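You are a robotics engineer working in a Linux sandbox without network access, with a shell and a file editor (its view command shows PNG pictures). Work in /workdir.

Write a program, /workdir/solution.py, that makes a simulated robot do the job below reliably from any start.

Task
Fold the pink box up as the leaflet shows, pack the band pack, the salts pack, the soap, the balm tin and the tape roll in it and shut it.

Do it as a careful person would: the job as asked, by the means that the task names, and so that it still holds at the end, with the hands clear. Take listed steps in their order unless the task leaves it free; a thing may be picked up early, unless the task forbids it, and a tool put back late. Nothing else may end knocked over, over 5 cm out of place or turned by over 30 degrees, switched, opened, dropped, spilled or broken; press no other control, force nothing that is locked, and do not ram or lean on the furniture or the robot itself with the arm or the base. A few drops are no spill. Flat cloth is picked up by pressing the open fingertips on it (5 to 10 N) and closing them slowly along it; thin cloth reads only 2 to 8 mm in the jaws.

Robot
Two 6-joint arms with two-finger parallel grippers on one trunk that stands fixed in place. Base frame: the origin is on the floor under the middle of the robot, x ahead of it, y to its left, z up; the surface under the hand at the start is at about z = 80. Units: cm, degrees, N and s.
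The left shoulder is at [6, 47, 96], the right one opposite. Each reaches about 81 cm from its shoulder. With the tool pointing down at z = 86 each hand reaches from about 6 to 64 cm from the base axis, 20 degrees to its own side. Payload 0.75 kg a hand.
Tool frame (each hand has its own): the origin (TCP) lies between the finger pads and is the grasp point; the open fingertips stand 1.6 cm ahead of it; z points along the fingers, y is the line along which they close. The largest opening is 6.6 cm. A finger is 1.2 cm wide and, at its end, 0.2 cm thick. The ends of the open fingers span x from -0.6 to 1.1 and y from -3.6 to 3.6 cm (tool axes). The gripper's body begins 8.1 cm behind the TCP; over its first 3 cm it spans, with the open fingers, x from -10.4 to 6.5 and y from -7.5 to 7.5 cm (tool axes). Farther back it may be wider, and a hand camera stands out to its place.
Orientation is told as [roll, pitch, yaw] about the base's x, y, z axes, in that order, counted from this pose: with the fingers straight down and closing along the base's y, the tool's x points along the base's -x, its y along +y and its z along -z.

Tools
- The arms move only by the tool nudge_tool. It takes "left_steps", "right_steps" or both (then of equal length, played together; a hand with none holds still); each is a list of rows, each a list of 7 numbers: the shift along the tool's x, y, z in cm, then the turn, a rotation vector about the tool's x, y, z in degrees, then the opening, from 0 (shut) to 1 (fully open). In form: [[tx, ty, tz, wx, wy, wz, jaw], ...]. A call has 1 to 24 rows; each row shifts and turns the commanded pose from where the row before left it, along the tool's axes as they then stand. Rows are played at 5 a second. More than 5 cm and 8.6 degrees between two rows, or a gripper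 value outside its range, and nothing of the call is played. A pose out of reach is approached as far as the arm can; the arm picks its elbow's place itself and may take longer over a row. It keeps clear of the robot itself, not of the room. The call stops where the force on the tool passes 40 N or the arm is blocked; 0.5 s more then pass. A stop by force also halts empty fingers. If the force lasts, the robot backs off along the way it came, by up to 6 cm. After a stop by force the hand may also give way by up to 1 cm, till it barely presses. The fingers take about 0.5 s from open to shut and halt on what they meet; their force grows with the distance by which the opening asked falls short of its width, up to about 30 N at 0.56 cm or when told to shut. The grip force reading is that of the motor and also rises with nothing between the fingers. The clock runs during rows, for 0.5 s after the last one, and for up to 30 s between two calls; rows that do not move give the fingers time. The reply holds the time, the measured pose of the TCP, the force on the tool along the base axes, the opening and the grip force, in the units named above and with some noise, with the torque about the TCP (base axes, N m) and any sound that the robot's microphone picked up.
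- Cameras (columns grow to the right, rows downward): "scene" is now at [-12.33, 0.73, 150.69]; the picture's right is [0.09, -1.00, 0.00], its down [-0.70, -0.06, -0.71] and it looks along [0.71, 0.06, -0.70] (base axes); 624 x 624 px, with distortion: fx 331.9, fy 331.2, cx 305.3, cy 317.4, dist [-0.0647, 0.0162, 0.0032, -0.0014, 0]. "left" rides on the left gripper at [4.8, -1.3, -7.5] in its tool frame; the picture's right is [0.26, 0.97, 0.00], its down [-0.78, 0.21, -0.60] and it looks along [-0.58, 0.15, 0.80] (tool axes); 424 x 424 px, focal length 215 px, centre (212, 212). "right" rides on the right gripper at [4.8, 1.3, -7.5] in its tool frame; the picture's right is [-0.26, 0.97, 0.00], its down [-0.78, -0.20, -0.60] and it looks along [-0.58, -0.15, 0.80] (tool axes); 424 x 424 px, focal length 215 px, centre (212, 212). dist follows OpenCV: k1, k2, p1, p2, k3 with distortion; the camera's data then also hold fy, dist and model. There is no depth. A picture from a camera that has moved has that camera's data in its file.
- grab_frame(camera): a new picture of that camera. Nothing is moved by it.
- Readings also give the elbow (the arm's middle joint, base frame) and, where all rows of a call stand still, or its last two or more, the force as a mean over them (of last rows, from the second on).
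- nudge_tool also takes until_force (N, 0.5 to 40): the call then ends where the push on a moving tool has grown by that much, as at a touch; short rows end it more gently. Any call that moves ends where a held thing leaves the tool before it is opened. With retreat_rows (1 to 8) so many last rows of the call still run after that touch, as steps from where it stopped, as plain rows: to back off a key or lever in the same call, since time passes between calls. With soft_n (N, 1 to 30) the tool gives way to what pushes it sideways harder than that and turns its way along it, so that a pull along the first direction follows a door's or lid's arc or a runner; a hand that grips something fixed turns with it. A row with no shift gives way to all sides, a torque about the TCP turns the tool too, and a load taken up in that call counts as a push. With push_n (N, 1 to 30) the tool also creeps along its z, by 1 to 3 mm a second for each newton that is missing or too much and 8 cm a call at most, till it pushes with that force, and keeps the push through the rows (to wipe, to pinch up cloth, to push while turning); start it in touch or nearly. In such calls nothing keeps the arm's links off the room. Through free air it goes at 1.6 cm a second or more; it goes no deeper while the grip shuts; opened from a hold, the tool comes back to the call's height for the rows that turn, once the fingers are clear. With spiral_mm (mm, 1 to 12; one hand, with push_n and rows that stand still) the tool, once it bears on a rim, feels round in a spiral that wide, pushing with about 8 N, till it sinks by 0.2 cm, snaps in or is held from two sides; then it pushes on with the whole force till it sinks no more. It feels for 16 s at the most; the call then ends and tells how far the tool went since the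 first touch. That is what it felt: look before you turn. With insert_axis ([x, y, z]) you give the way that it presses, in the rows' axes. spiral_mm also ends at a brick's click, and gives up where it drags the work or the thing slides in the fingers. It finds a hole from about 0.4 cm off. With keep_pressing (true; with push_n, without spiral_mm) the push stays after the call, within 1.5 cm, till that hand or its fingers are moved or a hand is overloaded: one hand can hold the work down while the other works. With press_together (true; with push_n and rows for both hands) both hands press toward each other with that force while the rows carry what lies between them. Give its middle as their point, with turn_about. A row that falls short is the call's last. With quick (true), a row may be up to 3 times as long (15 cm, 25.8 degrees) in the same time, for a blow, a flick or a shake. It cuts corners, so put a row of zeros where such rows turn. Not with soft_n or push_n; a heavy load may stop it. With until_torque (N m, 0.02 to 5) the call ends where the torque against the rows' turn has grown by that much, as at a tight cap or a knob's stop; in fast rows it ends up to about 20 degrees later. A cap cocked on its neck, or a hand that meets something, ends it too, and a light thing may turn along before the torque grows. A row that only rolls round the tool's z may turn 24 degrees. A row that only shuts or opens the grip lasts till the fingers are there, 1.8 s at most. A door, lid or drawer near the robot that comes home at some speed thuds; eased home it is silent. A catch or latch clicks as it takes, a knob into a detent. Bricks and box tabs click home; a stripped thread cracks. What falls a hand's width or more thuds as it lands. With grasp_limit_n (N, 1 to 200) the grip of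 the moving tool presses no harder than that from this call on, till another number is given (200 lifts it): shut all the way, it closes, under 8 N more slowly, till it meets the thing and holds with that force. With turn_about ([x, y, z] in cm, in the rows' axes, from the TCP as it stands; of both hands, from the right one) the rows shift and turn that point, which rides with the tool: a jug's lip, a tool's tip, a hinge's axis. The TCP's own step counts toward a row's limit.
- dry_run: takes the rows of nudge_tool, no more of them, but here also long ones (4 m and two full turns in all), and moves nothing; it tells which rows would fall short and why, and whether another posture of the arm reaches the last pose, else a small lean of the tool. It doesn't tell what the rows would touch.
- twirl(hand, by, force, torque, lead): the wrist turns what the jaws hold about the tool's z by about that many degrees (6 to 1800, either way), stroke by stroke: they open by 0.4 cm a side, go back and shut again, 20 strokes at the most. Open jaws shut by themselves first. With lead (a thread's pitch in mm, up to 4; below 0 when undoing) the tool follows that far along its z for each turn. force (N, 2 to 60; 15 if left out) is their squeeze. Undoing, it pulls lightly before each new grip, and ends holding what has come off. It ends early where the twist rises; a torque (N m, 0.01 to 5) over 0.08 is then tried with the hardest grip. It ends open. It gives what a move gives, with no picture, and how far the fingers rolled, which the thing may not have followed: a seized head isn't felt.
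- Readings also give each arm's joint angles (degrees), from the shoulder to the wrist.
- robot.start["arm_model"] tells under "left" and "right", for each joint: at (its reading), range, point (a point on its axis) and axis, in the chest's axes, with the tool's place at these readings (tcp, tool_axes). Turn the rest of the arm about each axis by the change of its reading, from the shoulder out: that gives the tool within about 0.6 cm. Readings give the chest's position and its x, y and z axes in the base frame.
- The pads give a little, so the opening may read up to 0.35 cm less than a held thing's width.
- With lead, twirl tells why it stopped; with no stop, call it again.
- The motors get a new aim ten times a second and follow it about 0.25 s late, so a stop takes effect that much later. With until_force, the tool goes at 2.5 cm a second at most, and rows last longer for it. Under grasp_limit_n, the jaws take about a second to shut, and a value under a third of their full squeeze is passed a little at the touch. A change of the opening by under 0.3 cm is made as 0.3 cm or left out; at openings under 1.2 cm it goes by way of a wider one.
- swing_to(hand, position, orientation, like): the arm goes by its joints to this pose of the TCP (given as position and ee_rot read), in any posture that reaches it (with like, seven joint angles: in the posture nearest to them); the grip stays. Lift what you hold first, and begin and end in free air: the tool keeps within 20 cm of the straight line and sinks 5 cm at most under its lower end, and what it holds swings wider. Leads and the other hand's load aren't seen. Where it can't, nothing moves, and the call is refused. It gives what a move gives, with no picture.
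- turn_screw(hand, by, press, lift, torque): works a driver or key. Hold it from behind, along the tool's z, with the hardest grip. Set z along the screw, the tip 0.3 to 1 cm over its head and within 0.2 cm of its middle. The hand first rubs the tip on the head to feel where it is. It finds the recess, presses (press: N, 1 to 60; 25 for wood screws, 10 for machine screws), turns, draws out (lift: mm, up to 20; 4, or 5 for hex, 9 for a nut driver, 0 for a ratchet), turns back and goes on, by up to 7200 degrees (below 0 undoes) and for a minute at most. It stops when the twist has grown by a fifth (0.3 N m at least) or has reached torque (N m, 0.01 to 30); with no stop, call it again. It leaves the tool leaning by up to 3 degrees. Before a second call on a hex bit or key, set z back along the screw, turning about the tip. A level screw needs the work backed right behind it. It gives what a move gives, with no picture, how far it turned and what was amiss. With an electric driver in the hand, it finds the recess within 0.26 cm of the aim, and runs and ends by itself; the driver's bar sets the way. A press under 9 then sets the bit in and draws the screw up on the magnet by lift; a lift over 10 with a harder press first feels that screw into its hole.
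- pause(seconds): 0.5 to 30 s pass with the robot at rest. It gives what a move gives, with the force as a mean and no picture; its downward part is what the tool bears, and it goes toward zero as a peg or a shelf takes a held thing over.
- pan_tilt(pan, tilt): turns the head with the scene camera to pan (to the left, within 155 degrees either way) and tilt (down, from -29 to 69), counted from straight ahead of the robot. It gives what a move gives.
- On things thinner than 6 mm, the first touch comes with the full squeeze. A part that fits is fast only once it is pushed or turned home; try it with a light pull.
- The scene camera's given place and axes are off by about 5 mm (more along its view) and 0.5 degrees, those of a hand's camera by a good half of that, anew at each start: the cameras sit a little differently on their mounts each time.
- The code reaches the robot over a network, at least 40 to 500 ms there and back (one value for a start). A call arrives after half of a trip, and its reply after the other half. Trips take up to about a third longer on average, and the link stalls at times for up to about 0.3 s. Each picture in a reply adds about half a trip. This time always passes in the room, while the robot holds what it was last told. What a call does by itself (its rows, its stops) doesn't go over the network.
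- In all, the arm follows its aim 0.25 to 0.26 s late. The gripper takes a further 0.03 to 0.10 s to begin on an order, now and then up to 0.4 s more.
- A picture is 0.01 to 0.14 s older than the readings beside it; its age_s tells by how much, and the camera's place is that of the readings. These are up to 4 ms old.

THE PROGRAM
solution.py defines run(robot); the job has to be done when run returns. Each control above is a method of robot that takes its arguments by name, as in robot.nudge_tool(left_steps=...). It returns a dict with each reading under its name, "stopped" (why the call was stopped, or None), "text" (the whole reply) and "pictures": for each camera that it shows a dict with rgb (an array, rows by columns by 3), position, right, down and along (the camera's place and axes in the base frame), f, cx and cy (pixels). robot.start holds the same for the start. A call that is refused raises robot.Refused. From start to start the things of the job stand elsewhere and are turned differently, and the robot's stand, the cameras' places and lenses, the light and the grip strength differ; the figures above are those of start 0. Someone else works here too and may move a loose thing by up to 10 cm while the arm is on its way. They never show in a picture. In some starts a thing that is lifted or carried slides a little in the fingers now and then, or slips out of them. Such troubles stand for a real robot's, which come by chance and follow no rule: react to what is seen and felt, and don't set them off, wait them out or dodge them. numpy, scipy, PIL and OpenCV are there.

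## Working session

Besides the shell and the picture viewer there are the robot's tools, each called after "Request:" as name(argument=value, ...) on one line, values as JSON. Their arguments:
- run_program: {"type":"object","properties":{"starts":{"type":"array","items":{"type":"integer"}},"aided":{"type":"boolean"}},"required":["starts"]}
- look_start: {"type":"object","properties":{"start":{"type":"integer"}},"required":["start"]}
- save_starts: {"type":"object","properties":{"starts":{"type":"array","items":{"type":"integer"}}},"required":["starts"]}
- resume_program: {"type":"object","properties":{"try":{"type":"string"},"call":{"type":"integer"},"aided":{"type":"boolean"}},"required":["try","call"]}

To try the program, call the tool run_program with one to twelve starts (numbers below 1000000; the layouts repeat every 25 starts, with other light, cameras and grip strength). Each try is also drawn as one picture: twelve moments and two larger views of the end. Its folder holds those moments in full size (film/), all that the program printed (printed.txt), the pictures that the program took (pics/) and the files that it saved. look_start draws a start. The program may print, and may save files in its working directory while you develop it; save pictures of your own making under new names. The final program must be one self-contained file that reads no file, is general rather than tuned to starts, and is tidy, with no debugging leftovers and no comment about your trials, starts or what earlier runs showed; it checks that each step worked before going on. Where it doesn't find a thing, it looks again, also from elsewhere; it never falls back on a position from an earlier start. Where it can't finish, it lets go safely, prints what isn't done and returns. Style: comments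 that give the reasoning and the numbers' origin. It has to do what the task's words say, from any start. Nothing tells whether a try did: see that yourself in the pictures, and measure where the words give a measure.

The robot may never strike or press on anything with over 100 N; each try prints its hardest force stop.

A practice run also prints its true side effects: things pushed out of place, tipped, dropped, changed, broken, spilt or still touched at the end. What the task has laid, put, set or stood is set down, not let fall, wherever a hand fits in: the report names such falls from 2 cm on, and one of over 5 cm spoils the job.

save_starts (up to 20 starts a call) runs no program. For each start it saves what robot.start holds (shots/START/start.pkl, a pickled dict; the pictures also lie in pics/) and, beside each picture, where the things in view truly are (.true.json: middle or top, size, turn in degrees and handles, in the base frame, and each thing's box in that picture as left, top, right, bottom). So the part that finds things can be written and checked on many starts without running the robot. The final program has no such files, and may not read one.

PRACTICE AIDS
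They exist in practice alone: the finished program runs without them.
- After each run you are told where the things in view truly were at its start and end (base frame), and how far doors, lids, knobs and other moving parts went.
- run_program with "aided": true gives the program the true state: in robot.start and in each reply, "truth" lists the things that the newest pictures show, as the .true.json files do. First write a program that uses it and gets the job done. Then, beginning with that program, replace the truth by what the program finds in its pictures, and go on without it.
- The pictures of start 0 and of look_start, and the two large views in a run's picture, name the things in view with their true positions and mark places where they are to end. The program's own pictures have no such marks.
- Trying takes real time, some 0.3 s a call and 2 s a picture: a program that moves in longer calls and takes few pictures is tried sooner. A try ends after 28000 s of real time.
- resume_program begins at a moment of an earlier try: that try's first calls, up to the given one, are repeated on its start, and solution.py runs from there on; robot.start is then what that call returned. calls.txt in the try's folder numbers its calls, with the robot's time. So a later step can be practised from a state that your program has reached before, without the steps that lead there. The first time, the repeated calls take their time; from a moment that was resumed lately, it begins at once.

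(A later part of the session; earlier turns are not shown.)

```bash
cd /workdir && cat src/30_vision.py src/35_goods.py
```

```text
# ---------------------------------------------------------------- pictures

def sample(image, uv):
    """Bilinear lookup at pixel coordinates of any shape."""
    flat = np.ascontiguousarray(uv, np.float32).reshape(-1, uv.shape[-2], 2)
    out = cv2.remap(image, flat, None, cv2.INTER_LINEAR, borderMode=cv2.BORDER_REPLICATE)
    return out.reshape(uv.shape[:-1] + image.shape[2:])


def disc(radius):
    return cv2.getStructuringElement(cv2.MORPH_ELLIPSE, (2 * radius + 1,) * 2)


class View:
    """A picture with the best guess of where its camera truly was."""

    def __init__(self, picture, arm=None):
        self.arm, self.rgb = arm, np.asarray(picture["rgb"])
        self.f = vec(picture["f"], picture.get("fy", picture["f"]))
        self.centre = vec(picture["cx"], picture["cy"]) - 0.5
        self.dist = np.array(picture.get("dist", np.zeros(5)), float)
        self.p = np.array(picture["position"], float)
        self.R = orthonormal(np.array([picture[k] for k in ("right", "down", "along")]).T)
        self.pivot = self.p
        if arm:
            self.read = arm.read_p, arm.read_R
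            lever = self.p - arm.read_p + arm.read_R @ arm.mount
            self.pivot = arm.read_p + arm.offset
            self.p, self.R = self.pivot + arm.twist @ lever, arm.twist @ self.R
        self.given = self.p, self.R
        # Logarithms make the contrasts independent of exposure and colour cast.
        log = np.log(cv2.GaussianBlur(self.rgb.astype(np.float32), (0, 0), 0.8) + 12)
        self.log = log
        self.light = log.mean(2)
        self.pink = log[..., 0] + log[..., 2] - 2 * log[..., 1]
        # The robot is nearly black: broad dark patches may hide anything.
        bright = np.percentile(self.rgb.max(2), 90)
        dark = (cv2.blur(self.rgb.max(2), (3, 3)) < 0.42 * bright) & (self.pink < 0.22)
        self.dark = cv2.morphologyEx(dark.astype(np.uint8), cv2.MORPH_OPEN, disc(3))
        self.hidden = cv2.dilate(self.dark, disc(4))
        if arm:
            pose = arm.pose()
            for s in (-1, 1):
                tip = pose.tip + pose.R @ vec(0, s * pose.gap / 2, -0.2)
                cv2.circle(self.hidden, tuple(int(v) for v in self.project(tip)), 16, 1, -1)

    def depth(self, points):
        return (points - self.p) @ self.R[:, 2]

    def project(self, points):
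        c = (points - self.p) @ self.R
        xy = np.clip(c[..., :2] / np.maximum(c[..., 2:], 1e-3), -2, 2)
        if self.dist.any():
            k1, k2, p1, p2, k3 = self.dist
            x, y = xy[..., 0], xy[..., 1]
            r2 = x * x + y * y
            k = 1 + r2 * (k1 + r2 * (k2 + r2 * k3))
            xy = np.stack([x * k + 2 * p1 * x * y + p2 * (r2 + 2 * x * x),
                           y * k + 2 * p2 * x * y + p1 * (r2 + 2 * y * y)], -1)
        return xy * self.f + self.centre

    def rays(self, uv):
        K = np.array([[self.f[0], 0, self.centre[0]], [0, self.f[1], self.centre[1]], [0, 0, 1]])
        xy = cv2.undistortPoints(np.array(uv, float).reshape(-1, 1, 2), K, self.dist)[:, 0]
        return np.c_[xy, np.ones(len(xy))] @ self.R.T

    def inside(self, uv, margin=3):
        return ((uv > margin) & (uv < vec(*self.light.shape[::-1]) - 1 - margin)).all(-1)

    def shift(self, spin, move):
        """Correct the camera's pose by a turn about its pivot and a shift."""
        R = rot(spin)
        self.p, self.R = self.pivot + move + R @ (self.p - self.pivot), R @ self.R
        self.pivot = self.pivot + move

    def correction(self):
        """Turn and shift of the camera since the picture was taken."""
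        p, R = self.given
        spin = self.R @ R.T
        return rotvec(spin), self.p - p - (np.eye(3) - spin.T) @ (self.p - self.pivot)

    def from_above(self, image, xs, ys, z):
        """The image laid on a level grid, and which cells it shows."""
        grid = np.stack([*np.meshgrid(xs, ys), np.full((len(ys), len(xs)), z)], -1)
        uv = self.project(grid)
        return sample(image, uv), self.inside(uv) & (self.depth(grid) > 2)


def find_mount(view):
    """The hand camera's offset on its mount, from where it sees the open fingertips.

    The outlines are those of the fingers in the left camera; the right one is its mirror.
    """
    arm = view.arm
    outlines = ([(104, 151.3), (139.2, 148.2), (137.3, 169.5), (118.3, 203.5)],
                [(277.5, 242.6), (271.5, 200.6), (279.6, 183.6), (312.6, 202.6)])
    light = view.light if arm.name == "left" else view.light[:, ::-1].copy()
    shifts = np.stack(np.meshgrid(*[np.arange(-16, 16.1, 0.5)] * 2), -1)
    across, targets = [], []
    for side, outline in zip((-1, 1), np.array(outlines)):
        score = 0.0
        for a, b in zip(outline[:-1], outline[1:]):
            n = unit(vec(b[1] - a[1], a[0] - b[0]))
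            uv = shifts[:, :, None] + np.linspace(a, b, 14)[2:-2]
            score = score + (sample(light, uv + n) - sample(light, uv - n)).mean(-1)
        uv = outline[1:3].mean(0) + shifts.reshape(-1, 2)[score.argmax()]
        if arm.name == "right":
            uv[0], side = light.shape[1] - 1 - uv[0], -side
        ray = unit(view.rays(uv)[0])
        pose = arm.pose()
        across.append(np.eye(3) - np.outer(ray, ray))
        targets.append(across[-1] @ (pose.tip + side * pose.gap / 2 * pose.R[:, 1] - view.p))
    move = np.linalg.lstsq(np.vstack(across), np.concatenate(targets), rcond=None)[0]
    return arm.mount + arm.pose().R.T @ move


def find_blank(view, box, yaws):
    """The box in a scene picture: its outline, as folded so far, is slid and turned over the pink."""
    cell = 0.5
    xs, ys = np.arange(-10, 110, cell), np.arange(-50, 100, cell)
    pink, seen = view.from_above(view.pink, xs, ys, TABLE)
    seen &= view.from_above(view.dark, xs, ys, TABLE)[0] == 0
    # The card reads about 0.35 and the bench about -0.15.
    vote = (np.clip((pink - 0.1) / 0.15, -1, 1) * seen).astype(np.float32)
    best, box = (-np.inf,), box.copy()
    for yaw in yaws:
        shape, box.R = np.zeros((145, 145), np.uint8), turn(Z, yaw)
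        for name, (R, t) in box.frames().items():
            rays = PANELS[name].outline @ R[:, :2].T + t - view.p
            corners = (view.p + rays * (TABLE - view.p[2]) / rays[:, 2:] - box.p)[:, :2] / cell + 72
            cv2.fillPoly(shape, [np.round(corners * 16).astype(np.int32)], 1, shift=4)
        template = 2.0 * shape - cv2.dilate(shape, disc(5))
        _, score, _, (i, j) = cv2.minMaxLoc(
            cv2.matchTemplate(vote, template.astype(np.float32), cv2.TM_CCORR))
        best = max(best, (score / np.abs(template).sum(), xs[i + 72], ys[j + 72], yaw))
    return box.moved(*best[1:])


# ---------------------------------------------------------------- fitting the model

def edge_samples():
    """Points along the panels' edges: panel, place, direction, normal, and the panel that hinges there."""
    rows, names = [], list(PANELS)
    for k, panel in enumerate(PANELS.values()):
        edges = [(k, *cut, 0) for cut in panel.cuts]
        if panel.parent:
            a, b, out = *panel.outline[:2], panel.out[:2]
            edges += [(k, a, b, -out, k), (names.index(panel.parent), a, b, out, k)]
        for owner, a, b, n, hinge in edges:
            length = np.linalg.norm(b - a)
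            count = round(length / (1.4 if length > 8 else 0.8)) if length > 1 else 0
            rows += [(owner, *(a + (b - a) * (i + 0.5) / count), *unit(b - a), *n, hinge)
                     for i in range(count)]
    return np.array(rows)


SAMPLES = edge_samples()


def lineage(name):
    return [] if name == "floor" else [name] + lineage(PANELS[name].parent)


MOVED_BY = np.array([[hinge in lineage(name) for hinge in HINGES] for name in PANELS])


def moved_by(hinges):
    return MOVED_BY[:, [HINGES.index(h) for h in hinges]].any(1)


def covered(points, owner, eye, frames):
    """Which points another panel hides from the eye."""
    out = np.zeros(len(points), bool)
    for k, (name, panel) in enumerate(PANELS.items()):
        R, t = frames[name]
        e, local = (eye - t) @ R, (points - t) @ R
        face = CARD if e[2] > CARD / 2 else 0.0
        behind = (face - local[:, 2]) * np.sign(e[2] - face) > 0.12
        f = (e[2] - face) / np.where(behind, e[2] - local[:, 2], 1.0)
        hit = e[:2] + f[:, None] * (local[:, :2] - e[:2])
        sides = np.roll(panel.hull, -1, 0) - panel.hull
        d = hit[:, None] - panel.hull
        within = (sides[:, 0] * d[..., 1] - sides[:, 1] * d[..., 0]) / np.hypot(*sides.T)
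        out |= behind & (within.min(1) > -0.05) & (owner != k)
    return out


class Edges:
    """The model's edges as one view should see them; only picks some of the panels."""

    def __init__(self, view, box, only=None):
        frames = box.frames()
        samples = SAMPLES if only is None else SAMPLES[only[SAMPLES[:, 0].astype(int)]]
        owner, hinge = samples[:, 0].astype(int), samples[:, 7].astype(int)
        Rs = np.array([frames[name][0] for name in PANELS])[owner]
        ts = np.array([frames[name][1] for name in PANELS])[owner]
        middle, along, out = (np.einsum("nij,nj->ni", Rs[:, :, :2], samples[:, k:k + 2]) for k in (1, 3, 5))
        # At a fold the outer faces run on a little, round the corner.
        angle = np.array([box.angle.get(name, 0.0) for name in PANELS])[hinge]
        middle += ts + CARD / 2 * (Rs[:, :, 2] + np.sin(np.radians(angle))[:, None] / 2 * out)
        sight = (view.p - middle) / np.linalg.norm(view.p - middle, axis=1)[:, None]
        facing = (sight * Rs[:, :, 2]).sum(1)
        head_on = (sight * out).sum(1) > 2 * np.abs(facing)
        along, out = ((view.project(middle + 0.05 * v) - view.project(middle)) / 0.05 for v in (along, out))
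        stretch = np.linalg.norm(along, axis=1)         # pixels a cm, along the edge
        along /= stretch[:, None] + 1e-9
        normal = np.c_[along[:, 1], -along[:, 0]]
        scale = (normal * out).sum(1)                   # and across it
        normal *= np.where(scale < 0, -1, 1)[:, None]
        # What shows is the outline of the face that is turned to the camera. Of a panel
        # seen edge-on it is the cut, which is zigzagged where it runs across the flutes.
        fluted = (hinge == 0) & head_on & (np.abs(samples[:, 4]) > 0.7) & (stretch > 8)
        points = middle + (np.sign(facing) * ~fluted)[:, None] * CARD / 2 * Rs[:, :, 2]
        uv = view.project(points)
        # From inside a crease is a line on the card; from outside, well bent, it is an edge.
        crease = (hinge == owner) & (hinge > 0) & (facing > 0) & (np.abs(angle) < 100) & (np.abs(scale) > 2)
        keep = (hinge == 0) | crease | (facing < -0.1) & (angle > 35)
        keep &= view.inside(uv) & (view.depth(points) > 3) & (stretch > 1.2)
        keep[keep] = ~covered(points[keep], owner[keep], view.p, frames)
        self.view, self.frames = view, frames
        self.owner, self.crease, self.fluted = owner[keep], crease[keep], fluted[keep]
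        self.points, self.uv, self.scale = points[keep], uv[keep], np.abs(scale[keep])
        self.along, self.normal, self.angle = along[keep], normal[keep], angle[keep]

    def response(self, offsets):
        """How much the picture looks like each edge (0 to 1), at offsets across it."""
        view = self.view
        uv = self.uv[:, None] + offsets[None, :, None] * self.normal[:, None]
        n, t = self.normal[:, None], self.along[:, None]

        def strip(image, across):
            return sum(sample(image, uv + across * n + k * t) for k in (-2.0, 0.0, 2.0)) / 3

        # A cut edge has card on its inner side and something else, or other light, beyond.
        pink_in, pink_out = strip(view.pink, -1.3), strip(view.pink, 1.3)
        step = strip(view.light, -1.1) - strip(view.light, 1.1)
        value = np.maximum(pink_in - pink_out, 0) / 0.25 + np.abs(step) / 0.12
        value *= np.clip((strip(view.pink, -2.5) - 0.05) / 0.15, 0, 1)
        # A crease is a faint dark band about half a centimetre wide.
        half = np.clip(0.42 * self.scale, 2, 9)[:, None, None]
        band = (strip(view.light, -half) + strip(view.light, half)) / 2 - strip(view.light, 0)
        fold = np.maximum(band, 0) / 0.03 * (np.minimum(pink_in, pink_out) > 0.15)
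        value[self.crease] = fold[self.crease]
        if self.fluted.any():
            f = self.fluted
            lines = np.array([[sample(view.light, uv[f] + across * n[f] + k * t[f])
                               for k in np.arange(-7.5, 8, 2.5)] for across in (-1.5, 0.0, 1.5)])
            value[f] = np.maximum(np.abs(np.diff(lines, 2, axis=1)).mean((0, 1)) - 0.02, 0) / 0.04
        known = view.inside(uv) & (sample(view.hidden, uv) == 0)
        return value / (1 + value) * known, known

    def by_motion(self):
        """Pixels across each edge for a cm of motion of its point, along the base axes."""
        return np.stack([((self.view.project(self.points + 0.01 * e) - self.uv)
                          * self.normal).sum(1) / 0.01 for e in np.eye(3)], 1)


def fit(views, box, loose=None, slide=0.5, spin=1.5, lift=0.0, reach=(12, 7, 4, 2.5, 2.5), only=None):
    """Move the model, and correct the cameras, till its edges lie on those of the pictures.

    loose gives the creases that may have changed, each with its spread in degrees; slide
    (cm), spin and lift (degrees) are the spreads of the box's pose. Returns the new box,
    with box.found, the share of each panel's edges in view that was found, and
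    box.spread, what is left of the creases' spreads.
    """
    loose = loose or {}
    before, box = box, box.copy()
    free = [h for h in HINGES if h in loose]
    spreads = [[math.radians(lift) + 1e-5] * 2 + [math.radians(spin) + 1e-5]
               + [slide + 1e-4] * 2 + [0.2 * lift + 1e-4], np.radians([loose[h] for h in free])]
    spreads = np.concatenate(spreads + [view.spread for view in views])
    first = 6 + len(free)
    for widest in reach:
        rows, misses, weights, owners, widths, sources = [], [], [], [], [], []
        for k, view in enumerate(views):
            # Beside a hand's close view, the scene camera only holds the box in its place.
            width = widest if view.arm or len(views) == 1 else 2.0
            offsets = np.linspace(-width, width, int(min(61, 6 * width + 1)) | 1)
            edges = Edges(view, box, only)
            if not len(edges.uv):
                continue
            value, known = edges.response(offsets)
            peak = np.zeros_like(known)
            peak[:, 1:-1] = ((value[:, 1:-1] >= value[:, :-2]) & (value[:, 1:-1] > value[:, 2:])
                             & known[:, :-2] & known[:, 2:])
            liked = value * peak * np.exp(-0.5 * (offsets / width) ** 2)
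            best, i = liked.argmax(1), np.arange(len(value))
            a, b, c = (value[i, np.clip(best + d, 0, len(offsets) - 1)] for d in (-1, 0, 1))
            fine = np.clip(0.5 * (a - c) / np.minimum(a - 2 * b + c, -1e-6), -0.5, 0.5)
            weight = np.clip((b * peak[i, best] - 0.25) / 0.3, 0, 1)
            weight *= np.where(edges.crease, np.where(np.abs(edges.angle) < 20, 0.5, 0.15), 1.0)
            g = edges.by_motion()
            J = np.zeros((len(g), len(spreads)))
            J[:, :3], J[:, 3:6] = np.cross(edges.points - box.p, g), g
            for j, hinge in enumerate(free):
                R, t = edges.frames[hinge]
                panel = PANELS[hinge]
                J[:, 6 + j] = (np.cross(edges.points - R @ panel.pivot - t, g) @ (R @ panel.axis)
                               * MOVED_BY[edges.owner, HINGES.index(hinge)])
            J[:, first + 6 * k:first + 6 * k + 6] = -np.c_[np.cross(edges.points - view.pivot, g), g]
            shown = known[:, len(offsets) // 2] | (weight > 0)
            rows.append(J[shown])
            misses.append((offsets[best] + fine * (offsets[1] - offsets[0]))[shown])
            weights.append(weight[shown])
            owners.append(np.where(edges.crease, -1, edges.owner)[shown])
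            widths.append(np.full(shown.sum(), width))
            sources.append(np.full(shown.sum(), k))
        if not rows:
            raise Trouble("the box is out of sight")
        J, miss, weight, owner, width, source = map(np.concatenate, (rows, misses, weights, owners, widths, sources))
        gone = np.concatenate([rotvec(box.R @ before.R.T), box.p - before.p,
                               np.radians([box.angle[h] - before.angle[h] for h in free])]
                              + [np.concatenate(view.correction()) for view in views])
        d = np.zeros(len(spreads))
        for tight in (1.0, 0.7, 0.5, 0.35, 0.3, 0.3):
            # Neighbouring samples err alike, so each counts as if it were 2 px off.
            w = weight / (1 + ((miss - J @ d) / (tight * width)) ** 2) ** 2 / np.maximum(2, width / 3) ** 2
            H = (J.T * w) @ J + np.diag(spreads ** -2.0)
            d = np.linalg.solve(H, (J.T * w) @ miss - gone / spreads ** 2)
        box.R, box.p = rot(d[:3]) @ box.R, box.p + d[3:6]
        for j, hinge in enumerate(free):
            box.angle[hinge] += math.degrees(d[6 + j])
        for k, view in enumerate(views):
            view.shift(*d[first + 6 * k:first + 6 * k + 6].reshape(2, 3))
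    good = (weight > 0) & (np.abs(miss - J @ d) < 1.5)
    box.found = {name: (int(good[owner == k].sum()), int((owner == k).sum()))
                 for k, name in enumerate(PANELS)}
    box.quality = float(good.mean()) if len(good) else 0.0
    box.count = int(good.sum())
    for k, view in enumerate(views):
        view.found, view.shown = int(good[source == k].sum()), int((source == k).sum())
    left = np.degrees(np.sqrt(np.diag(np.linalg.inv(H))))
    box.spread = dict(zip(free, left[6:first]))
    return box


def likeness(views, box, only):
    """How well the pictures bear out the edges of some panels: found ones count for, missing ones against."""
    total = 0.0
    for view in views:
        edges = Edges(view, box, only)
        if len(edges.uv):
            offsets = np.linspace(-1, 1, 5) * (3.0 if view.arm else 1.0)
            value, known = edges.response(offsets)
            value = (value * vec(0.8, 0.95, 1, 0.95, 0.8)).max(1)
            total += ((value - 0.42) * known[:, 2] * np.where(edges.crease, 0.2, 1.0)).sum()
    return total


def scan(views, box, hinge, angles, unsure=()):
    """The likeliest of some angles of a crease."""
    only = MOVED_BY[:, HINGES.index(hinge)] & ~moved_by(unsure)
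    return max(angles, key=lambda a: likeness(views, box.copy(**{hinge: a}), only))




# ---------------------------------------------------------------- the goods

COMPASS = np.array([(math.cos(a), math.sin(a)) for a in np.arange(24) * math.pi / 12])


class Good:
    """A thing to pack: its size (cm), its colour, and its place in the box's frame.

    p is the middle of its underside, and yaw the direction of its length.
    """

    def __init__(self, name, size, hues, slot, lid_only=False):
        self.name, self.size, self.hues, self.slot = name, vec(*size), hues, slot
        self.round, self.lid_only = size[0] == size[1], lid_only
        self.p, self.yaw = None, 0.0

    def held(self, p, side, lean, gap=0.0):
        """The hand on it as it lies at p. The hand leans toward side, where its camera is.

        The fingertips stay above the tray's rim, which stands 0.6 cm over its floor.
        """
        height = max(0.75, self.size[2] - 1.45) + 0.5 * sin(lean)
        return Pose(p + height * Z, turn(Z, side - 180) @ turn(Y, -lean) @ DOWN, gap)

    def corners(self, size):
        """Points whose hull is the coloured part of the thing."""
        if self.round:
            # The tin's colour is on a label, 0.2 cm inside its rim.
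            outline = COMPASS * (size[0] / 2 - 0.2 * self.lid_only)
        else:
            outline = size[:2] / 2 * np.array([(1, 1), (1, -1), (-1, -1), (-1, 1)])
        levels = [size[2]] if self.lid_only else [0.0, size[2]]
        return np.array([(*xy, z) for xy in outline for z in levels])

    def patches(self, view):
        """Outlines of the patches of its hue, at several depths of colour, as the light varies."""
        hue, saturation, value = cv2.split(cv2.cvtColor(
            cv2.GaussianBlur(view.rgb.astype(np.float32), (0, 0), 0.7), cv2.COLOR_RGB2HSV))
        depth = saturation * np.sqrt(value / np.percentile(value, 90))
        depth *= (hue > self.hues[0]) & (hue < self.hues[1])
        for level in (0.12, 0.18, 0.26, 0.35, 0.43, 0.5, 0.57):
            raw = (depth > level).astype(np.uint8)
            # The coloured fringes of edges are rubbed out, and the white print is closed over.
            mask = cv2.morphologyEx(raw, cv2.MORPH_CLOSE, disc(3 if view.arm else 1))
            mask = cv2.morphologyEx(mask, cv2.MORPH_OPEN, disc(2 if view.arm else 1))
            for outline in cv2.findContours(mask, cv2.RETR_EXTERNAL, cv2.CHAIN_APPROX_SIMPLE)[0]:
                hull = cv2.convexHull(outline)
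                if cv2.contourArea(hull) > (200 if view.arm else 40):
                    inside = cv2.fillConvexPoly(np.zeros_like(raw), hull, 1) > 0
                    # A patch at a level far below its own colour has merged with something.
                    if raw[inside].mean() > 0.55 and np.percentile(depth[inside], 80) > max(0.22, 1.15 * level):
                        yield hull[:, 0].astype(float)

    def match(self, view, outline, size, z):
        """Place and turn the thing so that it reaches as far as the patch in every direction.

        Returns the misfit in cm, the place and the yaw. Its height is free by a few mm.
        """
        extent = (outline @ COMPASS.T).max(0) + 0.4
        ray = view.rays((outline.min(0) + outline.max(0)) / 2)[0]
        if ray[2] > -0.2:
            return math.inf, None, 0.0
        middle = view.p + ray * (z + size[2] / 2 - view.p[2]) / ray[2]
        scale, corners = view.depth(middle) / view.f[0], self.corners(size)
        span = (extent[:12] + extent[12:]).max() * scale / np.linalg.norm(size[:2])
        if not (0.4 < span < 1.8 and 15 < middle[0] < 68 and -45 < middle[1] < 60):
            return math.inf, None, 0.0

        def miss(s):
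            points = corners @ turn(Z, s[3]).T + s[:3]
            return ((view.project(points) @ COMPASS.T).max(0) - extent) * scale

        def prior(s):
            return vec(0, 0, (s[2] - z) / 2, 0)

        best = (math.inf, None, 0.0)
        for yaw in (0.0,) if self.round else (0.0, 45.0, 90.0, 135.0):
            s = vec(*middle[:2], z, yaw)
            for _ in range(7):
                r = miss(s)
                J = np.array([(miss(s + e) - r) / e.sum() for e in np.diag([0.02, 0.02, 0.02, 0.5])]).T
                w = 1 / (1 + (r / 0.3) ** 2)        # a hidden corner must not pull
                s -= np.linalg.solve((J.T * w) @ J + np.diag([1e-3, 1e-3, 0.5, 1e-4]), (J.T * w) @ r + prior(s))
            misfit = np.abs(miss(s)).mean() + 0.1 * abs(s[2] - z)
            if misfit < best[0]:
                best = misfit, s[:3], wrap(s[3], 180)
        return best

    def find(self, view, within=None):
        """Look for it in a picture, on the bench and, if told so, near where it last was."""
        found = []
        for outline in self.patches(view):
            # Bench, box floor and tray lie within 0.4 cm of each other.
            misfit, p, yaw = self.match(view, outline, self.size, TABLE + 0.3)
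            if misfit < 0.4:
                away = 0.0 if self.p is None else np.linalg.norm((p - self.p)[:2])
                if within is None or away < within:
                    found.append((misfit + 0.005 * away, p, yaw))
        if found:
            self.misfit, self.p, self.yaw = min(found, key=lambda f: f[0])
        return bool(found)


def make_goods():
    """Hues are in degrees. The slots leave room for the fingers on both sides of each thing."""
    return [Good("band pack", (7.0, 4.0, 2.2), (140, 205), (-4.2, 2.9)),
            Good("salts pack", (5.6, 4.0, 2.4), (248, 310), (-5.6, -2.7)),
            Good("soap", (6.2, 3.6, 1.9), (14, 44), (4.2, 2.9)),
            Good("balm tin", (4.4, 4.4, 1.9), (42, 70), (0.8, -2.7), lid_only=True),
            Good("tape roll", (4.6, 4.6, 2.5), (205, 247), (6.5, -2.7))]
```

```bash
cd /workdir && cat src/40_moves.py src/45_look.py src/55_pack.py src/57_lid.py src/58_main.py
```

```text
# ---------------------------------------------------------------- ways to fold a crease

LID_GRASP = -3.0     # both hands work the lid at this x, which the right one can still reach


def sin(degrees):
    return math.sin(math.radians(degrees))


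def cos(degrees):
    return math.cos(math.radians(degrees))


def heading(degrees):
    return vec(cos(degrees), sin(degrees))


def bearing(v):
    return math.degrees(math.atan2(v[1], v[0]))


def ramp(a, b, rows):
    """From one pose to another in so many rows."""
    return [a.toward(b, (i + 1) / rows) for i in range(rows)]


class Section:
    """Hand poses in an upright plane: u runs from the origin along out, v up from the bench.

    The fingers close in that plane. side (+1 or -1) says on which side of it the hand's
    camera is, and lean tips the hand out of it, about the line between the fingertips.
    """

    def __init__(self, origin, out, side=1, lean=0.0):
        self.origin, self.out = vec(*origin[:2], TABLE), unit(out * vec(1, 1, 0))
        self.axis = np.cross(self.out, Z)
        x = side * self.axis
        self.R = turn(self.out, lean) @ np.array([x, np.cross(-Z, x), -Z]).T

    def pose(self, u, v, tilt, gap, press=0.0, squeeze=0.0):
        """The inner fingertip is at (u, v); a positive tilt lifts the outer one."""
        T = turn(self.axis, tilt)
        tip = self.origin + u * self.out + v * Z + gap / 2 * (T @ self.out)
        return Pose(tip, T @ self.R, gap, press, squeeze)

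    def pinning(self, inset, tilt, gap, press, squeeze=0.0):
        """The inner fingertip bears on the card at inset from the crease."""
        return self.pose(-inset, tip_height(tilt), tilt, gap, press, squeeze)


def tip_height(tilt):
    """Of a fingertip's inner corner on the card: tips are 0.2 cm thick, and touch 0.1 cm early."""
    return CARD + 0.1 + 0.2 * sin(max(tilt, 0))


def stroke_path(length, inset, start, end, tilt, steepest, sliding=False):
    """Fold angle, tilt and opening of the hand, step by step, from start to end.

    The inner fingertip holds the card down and the outer finger has the panel's edge.
    While the panel is within 45 degrees of the closing line, the pad's friction (about
    0.85) locks the edge on the finger, and only tilting the hand carries it up. After
    that the edge slides, and closing the jaws does the rest. Past the steepest tilt
    the gripper's body would near the bench, so a flat panel takes several strokes.
    """
    def edge(angle):
        return vec(inset, CARD / 2 - tip_height(tilt)) + length * heading(angle)

    depth = edge(start) @ heading(tilt + 90)        # of the edge, up the finger
    steps = []
    for angle in np.append(np.arange(start, end - 3, 7.0), end):
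        e = edge(angle)
        if not sliding:
            tilt = bearing(e) - math.degrees(math.asin(depth / np.linalg.norm(e)))
            sliding = angle - tilt > 45
            if tilt > steepest:
                break
        if sliding:
            # The edge stays a centimetre up the finger: a push low on the panel would shove the box.
            tilt = max(tilt, min(bearing(e) - 14, angle - 46, 45.0))
        if angle - tilt <= 90:
            gap = e @ heading(tilt) + CARD / 2 * sin(angle - tilt)
        elif e @ heading(tilt) > 0.1:
            # The fingertip has taken over from the finger's face and pushes on the panel.
            gap = (e @ heading(angle - 90) + CARD / 2) / sin(angle - tilt)
        else:
            break                                   # the edge has met the inner finger
        steps.append((angle, tilt, gap, sliding))
    return steps


def spring_back(angle):
    """Where a crease comes to rest after being bent so far; it keeps more if held."""
    return max(0.0, 0.55 * (angle - 13))


def front_profile(wall, inner, reach):
    """Points of the front wall's outer face in its section: (u, v) of the wall's top, of
    the inner wall's top, and of the inner wall at reach from its top.

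    wall and inner are the directions of the two walls; the strip between them halves the turn.
    """
    top = vec(0, CARD / 2) + WALL * heading(wall)
    strip = (wall + inner) / 2
    knee = top + (TOP_Y - INNER_Y) * heading(strip)
    return [point + CARD / 2 * heading(normal - 90) for point, normal in (
        (top, wall), (knee, strip), (knee + reach * heading(inner), inner))]


class LidPoses:
    """Hand poses at the lid, given the angles of the back wall, the lid and the tuck flap."""

    def __init__(self, box):
        self.section = Section(box.at(LID_GRASP, BACK_Y), box.R @ Y, -1)

    @staticmethod
    def corner(back, lid):
        """The crease between the lid and its flap."""
        return vec(0, CARD / 2) + WALL * heading(back) + (FLAP_Y - LID_Y) * heading(back + lid)

    def holding(self, back, lid, flap, gap=0.0, up=2.0):
        """The jaws have the flap by its faces, with their tips so far from its crease."""
        tilt = back + lid + flap - 90
        inner = self.corner(back, lid) + up * heading(tilt + 90) - gap / 2 * heading(tilt)
        return self.section.pose(*inner, tilt, gap)

    def pushing(self, back, lid, tilt, gap=OPEN, inset=3.35, off=0.0, press=0.0):
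        """The outer fingertip is on the lid's outer face, at inset from the flap's crease."""
        outer = (self.corner(back, lid) - inset * heading(back + lid)
                 + (CARD / 2 + off) * heading(back + lid - 90))
        return self.section.pose(*(outer - gap * heading(tilt)), tilt, gap, press)

    def tucking(self, lid, flap):
        """The inner fingertip is on the flap as well, 1.6 cm from its edge, and bends it in."""
        chord = (-3.35 * heading(90 + lid) + CARD / 2 * heading(lid)
                 - 2.4 * heading(90 + lid + flap) - CARD / 2 * heading(lid + flap))
        return self.pushing(90, lid, bearing(chord), np.linalg.norm(chord))


def survey(scene, close, box, hinges):
    """Bring the model up to date from a scene picture and a hand's.

    hinges gives the creases that may have gone far, each with its least and greatest angle.
    """
    def scan_all(views, step):
        for i, (hinge, (low, high)) in enumerate(hinges.items()):
            angles = [np.clip(new.angle[hinge], low, high), *np.arange(low, high + 1, step)]
            new.angle[hinge] = scan(views, new, hinge, angles, list(hinges)[i + 1:])

    still = ~moved_by(hinges)
    spread, scene.spread = scene.spread, scene.spread / 100
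    new = fit([scene], box, slide=2, spin=4, reach=(10, 6, 3, 2, 2), only=still)
    if new.quality < 0.7:
        other = fit([scene], find_blank(scene, box, box.yaw + np.arange(-45, 46, 3)), slide=2, spin=4,
                    reach=(5, 3, 2, 2), only=still)
        new = max(new, other, key=lambda b: b.quality)
    scene.spread, views = spread, [scene, close]
    new = fit(views, new, reach=(20, 12, 7, 4), only=still)
    for _ in range(2):
        scan_all(views, 2.5)
        loose = {h: 5.0 if h in hinges else 1.5 for h in HINGES if h in hinges or abs(new.angle[h]) > 5}
        new = fit(views, new, loose, reach=(9, 5, 3, 2.5))
    return new




    # ------------------------------------------------------------ packing

    def search(self, good):
        """Look for a thing with the head, and then with each hand from above the bench."""
        self.left.travel(Pose(self.box.at(-2, 10, 16), self.box.R @ DOWN, OPEN), CLEAR)
        if good.find(self.view()):
            return
        for arm, y in ((self.left, 6), (self.right, -14), (self.right, -28)):
            for x in (32, 44):
                arm.travel(Pose([x, y, TABLE + 16], DOWN, OPEN), TABLE + 16)
                seen = good.find(self.view(arm))
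                if seen or x == 44 and arm is self.right:
                    self.right.travel(PARKED, TABLE + 16)
                if seen:
                    return
            self.left.travel(Pose(self.box.at(-2, 10, 16), self.box.R @ DOWN, OPEN), CLEAR)
        raise Trouble("the %s is nowhere to be seen" % good.name)

    def way_to_hold(self, arm, good, steepest, also=None):
        """Side and least lean with which the arm gets at a thing, and also at a place for it."""
        home = arm.chain.shoulder - good.p
        side = math.degrees(math.atan2(home[1], home[0]))
        if not good.round:
            side += wrap(good.yaw - side, 180)
        for lean in range(0, steepest + 1, 5):
            for s in (side, side + 180)[:2 if lean == 0 else 1]:
                poses = [good.held(good.p, s, lean)] + ([good.held(*also, lean)] if also else [])
                if all(arm.ease([pose.but(8 * Z), pose]) > 2 for pose in poses):
                    return s, lean
        return None

    def pick(self, arm, good, side, lean):
        """Take a thing up, unless it is not where it was last seen."""
        pose = good.held(good.p, side, lean, OPEN)
        arm.travel(pose.but(-6.5 * pose.R[:, 2]), CLEAR)
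        before, yaw = good.p, good.yaw
        if not good.find(self.view(arm), within=14):
            good.p = None
            return False
        turned = 0.0 if good.round else wrap(good.yaw - yaw, 180)
        self.trace("found %s %s %.0f m%.2f side %.0f lean %d" % (good.name, good.p, good.yaw, good.misfit, side, lean), arm)
        if np.linalg.norm((good.p - before)[:2]) > 3 or abs(turned) > 15:
            return False
        pose = good.held(good.p, side + turned, lean, min(OPEN, good.size[1] + 1.8))
        arm.move(pose.but(-3.2 * pose.R[:, 2]), speed=8)
        arm.settle(0.15, 2)
        if arm.move(pose, speed=5):
            # Far out, the arm may sink a centimetre past its aim.
            arm.settle(0.35, 3)
            self.trace("around", arm)
            arm.move(pose.but(gap=0), rest=6, grasp_limit_n=GENTLE)
            self.trace("gripped", arm)
            if self.holds(arm, good):
                return True
        arm.grip(pose.gap)
        arm.move(arm.goal.but(-7 * pose.R[:, 2]))
        return False

    @staticmethod
    def holds(arm, good):
        return abs(arm.width - good.size[1] + 0.1) < 0.55 and arm.reply[arm.name + "_finger_force"] > 2.5

    def put(self, arm, good, p, side, lean):
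        """Set down what the hand holds. It is pushed a millimetre home, so that it cannot drop."""
        pose = good.held(p, side, lean)
        if not (arm.move(pose.but(CARRY * Z), pose.but(1.2 * Z), speed=8, carrying=True) and self.holds(arm, good)):
            raise Trouble("the %s slipped out" % good.name)
        arm.settle(0.2, 1)
        arm.move(pose.but(-0.1 * Z), speed=4, rest=2)
        self.trace("down", arm)
        arm.move(arm.goal.but(gap=good.size[1] + 0.8), rest=2)
        arm.move(arm.goal.but(-3.5 * pose.R[:, 2]), arm.goal.but(-8.5 * pose.R[:, 2]))
        arm.grip(OPEN)
        good.p, good.yaw = p, side

    def is_in(self, good):
        """Whether a thing lies in the box, clear of where the wings and the flap will come."""
        if good.p is None:
            return False
        corners = (good.corners(good.size) @ turn(Z, good.yaw).T + good.p - self.box.p) @ self.box.R
        return np.abs(corners[:, 0]).max() < 9.7 and -6.3 < corners[:, 1].min() and corners[:, 1].max() < 7.6

    def pack(self, good):
        left, right = self.left, self.right
        for _ in range(8):
            if good.p is None:
                self.search(good)
            if self.is_in(good):
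                return
            slot = self.box.at(*good.slot, CARD), self.box.yaw + 180
            way = self.way_to_hold(left, good, 30, slot)
            if way:
                if self.pick(left, good, *way):
                    lean = way[1]
                    left.travel(good.held(*slot, lean).but((CARRY + 2) * Z), TABLE + CARRY + 1, 18, True)
                    self.look(left)
                    self.put(left, good, self.box.at(*good.slot, CARD), self.box.yaw + 180, lean)
                    if not good.find(self.view(left), within=4):
                        good.p = None
                    self.trace("packed %s %s" % (self.is_in(good), good.p is not None and (good.p - self.box.p) @ self.box.R))
            else:
                # The right hand brings it to the free bench between the tray and the box.
                spot = self.handover, -110.0
                way = self.way_to_hold(right, good, 35, spot)
                if not way:
                    raise Trouble("the %s is out of reach" % good.name)
                left.travel(Pose(self.box.at(-2, 6, 16), self.box.R @ DOWN, OPEN), CLEAR)
                if self.pick(right, good, *way):
                    right.travel(good.held(*spot, way[1]).but(CARRY * Z), TABLE + CARRY, 18, True)
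                    self.put(right, good, *spot, way[1])
                right.travel(PARKED, TABLE + 14)
        raise Trouble("the %s could not be packed" % good.name)

    def pack_all(self):
        self.goods = make_goods()
        self.left.travel(Pose(self.box.at(-2, 10, 16), self.box.R @ DOWN, OPEN), CLEAR)
        view = self.view()
        for good in self.goods:
            if not good.find(view):
                self.search(good)
            self.trace("seen %s %s %.0f" % (good.name, good.p, good.yaw))
        places = np.array([good.p for good in self.goods])
        if self.handover is None:
            self.handover = vec(max(36, places[:, 0].min() + 2), max(2, places[:, 1].max() + 11), TABLE)
        for good in self.goods:
            self.pack(good)

    # ------------------------------------------------------------ shutting

    def chock(self, y, z):
        """The right hand's open fingertips, as a stop before the front wall."""
        for lean in (40, 44, 48, 52):
            # The gripper's body sinks as the hand leans.
            pose = Pose(self.box.at(LID_GRASP, FRONT_Y, 2.8 + 0.12 * (lean - 40)),
                        self.box.R @ turn(Z, 90) @ turn(Y, -lean) @ DOWN, OPEN)
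            if self.right.ease([pose]) > 2:
                break
        return pose.but(self.box.R @ vec(0, y, z))

    def look_at_lid(self, hinges):
        high = LidPoses.corner(self.box.angle["back"], self.box.angle["lid"])[1] + 13
        self.left.travel(LidPoses(self.box).section.pose(12, max(15, high), 0, OPEN), CLEAR)
        self.look(self.left, hinges)
        return [self.box.angle[name] for name in ("back", "lid", "flap")]

    def raise_back(self):
        """Swing the lid up by its flap, along the arc that bends the back wall's crease.

        A fresh crease is stiff till it yields, and soft from then on. The one that yields
        first takes the whole bend, and pushing the lid over works only if that is this one.
        """
        arm, at, flap = self.left, LidPoses(self.box), self.box.angle["flap"]
        back, lid = self.box.angle["back"], self.box.angle["lid"]
        arm.travel(at.holding(back, lid, flap, 4.0, 6.5), CLEAR)
        arm.move(at.holding(back, lid, flap, 4.0), speed=6)
        arm.move(at.holding(back, lid, flap), rest=3, grasp_limit_n=12)
        self.trace("flap held")
        arc = [(6, 6), (12, 10)] + [(b, 10) for b in range(20, 71, 10)]
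        if arm.move(*[at.holding(b, l, flap) for b, l in arc if b > back], speed=5):
            arm.wait(8)
            self.trace("back up")
            arm.move(*[at.holding(b, l, flap) for b, l in ((58, 6), (48, 3), (40, 0))], speed=8)
        arm.grip(4.0)
        arm.move(arm.goal.but(-5 * arm.goal.R[:, 2]))

    def push_over(self):
        """Push the back wall up and the lid down, tuck the flap in and press the lid home."""
        arm, at = self.left, LidPoses(self.box)
        back, lid = self.box.angle["back"], self.box.angle["lid"]

        def behind(b, l, **place):
            return at.pushing(b, l, max(-70, b + l - 160), **place)

        arm.travel(behind(back, lid, inset=-5, off=2.5), TABLE + 20)
        arm.move(behind(back, lid, off=1.2), speed=8)
        # The back wall goes first: its crease is the softer, and the push has more leverage on it.
        way = [(b, l) for b, l in ((40, 13), (55, 17), (70, 22), (80, 32)) if b + l > back + lid]
        done = arm.move(*[behind(b, l) for b, l in way + [(86, 42)]], speed=7)
        self.trace("over")
        self.right.move(self.chock(-4, 1.2))
        self.right.travel(PARKED, TABLE + 6)
        done = done and arm.move(*[at.tucking(l, f) for l, f in (
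            (48, 45), (55, 65), (60, 90), (66, 108), (72, 108), (77, 106))], speed=3)
        self.trace("tucked")
        if done:
            arm.move(at.pushing(90, 82, 8, 4.5), at.pushing(90, 88, -8, 6), at.pushing(90, 90, -10, 6), speed=2)
            self.trace("down")
            # Held for a while, the creases lose some of the spring that the flap has to bear.
            arm.move(at.pushing(90, 90, -10, 6, press=4), rest=3)
            arm.wait(10)
            self.trace("pressed")
        arm.move(arm.goal.but(1.5 * Z, press=0), arm.goal.but(5 * Z, press=0, gap=OPEN), speed=3)
        arm.move(arm.goal.but(14 * Z))

    def shut(self):
        left, right = self.left, self.right
        self.look_at_lid({"flap": (20, 100)})
        right.travel(self.chock(-5, 6.2), TABLE + 9)
        self.look(right)
        right.move(self.chock(-1.8, 0))
        right.settle(0.2, 2)
        right.move(self.chock(-0.3, 0), speed=3)
        self.look_at_lid({})
        self.raise_back()
        self.box.angle.update(back=27, lid=0)
        self.look_at_lid({"back": (0, 50)})
        self.push_over()
        self.box.angle.update(back=89, lid=92, flap=88)
        self.look(left, {"lid": (20, 95)})

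    # ------------------------------------------------------------ the whole job

    def let_go(self):
        """Open both hands where they are, and lift them clear."""
        for arm in (self.left, self.right):
            if arm.goal.tip[2] < CLEAR:
                arm.move(arm.goal.but(0.5 * Z, gap=min(OPEN, arm.width + 1.5), press=0.0, squeeze=0.0), speed=3, rest=2)
                arm.move(arm.goal.but(-7 * arm.goal.R[:, 2]), speed=6)
            arm.grip(OPEN)
        self.right.travel(PARKED, TABLE + 14)

    def bring(self, x, y):
        """Set the box square at a place, unless it is there. That also rights its near side."""
        for attempt in range(2):
            off = max(abs(self.box.p[0] - x) / 1.2, abs(self.box.p[1] - y) / 1.5, abs(self.box.yaw) / 4)
            if off > 1 or attempt == 0 and self.box.angle["side-"] < 84 and not self.locked:
                self.place(x, y, 0)

    def first_side(self, x, y):
        """The near side goes first, as it makes a handle to move the blank by."""
        tilts = range(-3, 58, 10)
        section = self.across("side-", *self.grasp_for("side-", tilts))
        # The strokes shove the blank some 3 cm away from the robot.
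        if self.left.ease([section.pinning(4.5, t, 6, 0) for t in tilts]) < 0 or self.box.p[0] < x - 3:
            self.drag(x, y, self.box.yaw)
        self.fold("side-", 88, 150, 10)

    def steps(self, x, y):
        """The job in the leaflet's order: what is to be done, where the box has to be, and how.

        Far panels are in reach only with the box at x = 39.5. Near ones have to lie on the
        bench, which is sure to reach as near as the blank did. The box is kept to the left
        while its front wall lies flat by the tray, and then comes within the right arm's reach.
        """
        far, near, left, right = 39.5, np.clip(x, 39.5, 44.5), max(22, y + 1.5), max(22, y - 9.5)
        return [
            ("fold up the near side", None, lambda: self.first_side(near, left)),
            ("fold up the far side", (far, left), lambda: self.fold("side+", 88, 150, 10)),
            ("fold in the far ears", (far, left), lambda: [self.fold_ear(e + " ear+", 62) for e in ("front", "back")]),
            ("fold in the near ears", (near, left), lambda: [self.fold_ear(e + " ear-", 62) for e in ("front", "back")]),
            ("crease the front wall's top", (far, left), lambda: self.fold("inner", 68, 160)),
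            ("fold up the front wall", (far, left), lambda: (self.fold("front", 38, 88), self.straighten("side+"))),
            ("roll the front wall over", (far, right), self.roll_front),
            ("square the far back ear", (far, right), lambda: self.fold_ear("back ear+", 86)),
            ("fold up the far wing", (far, right), lambda: self.fold("wing+", 93, 172, 8)),
            ("fold up the flap", (far, right), lambda: self.fold("flap", 58, 125, 3)),
            ("square the near back ear", (near, right), lambda: self.fold_ear("back ear-", 86)),
            ("fold up the near wing", (near, right), lambda: self.fold("wing-", 93, 172, 8)),
            ("pack the goods", (far + 0.5, right), self.pack_all),
            ("shut the lid", None, self.shut)]

    def persist(self, what, place, action):
        """Do a step, and begin it anew if it goes wrong."""
        for _ in range(4):
            try:
                if place:
                    self.bring(*place)
                action()
                return True
            except (Trouble, self.robot.Refused) as trouble:
                print("Trying to %s: %s." % (what, trouble))
                self.let_go()
        return False
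```

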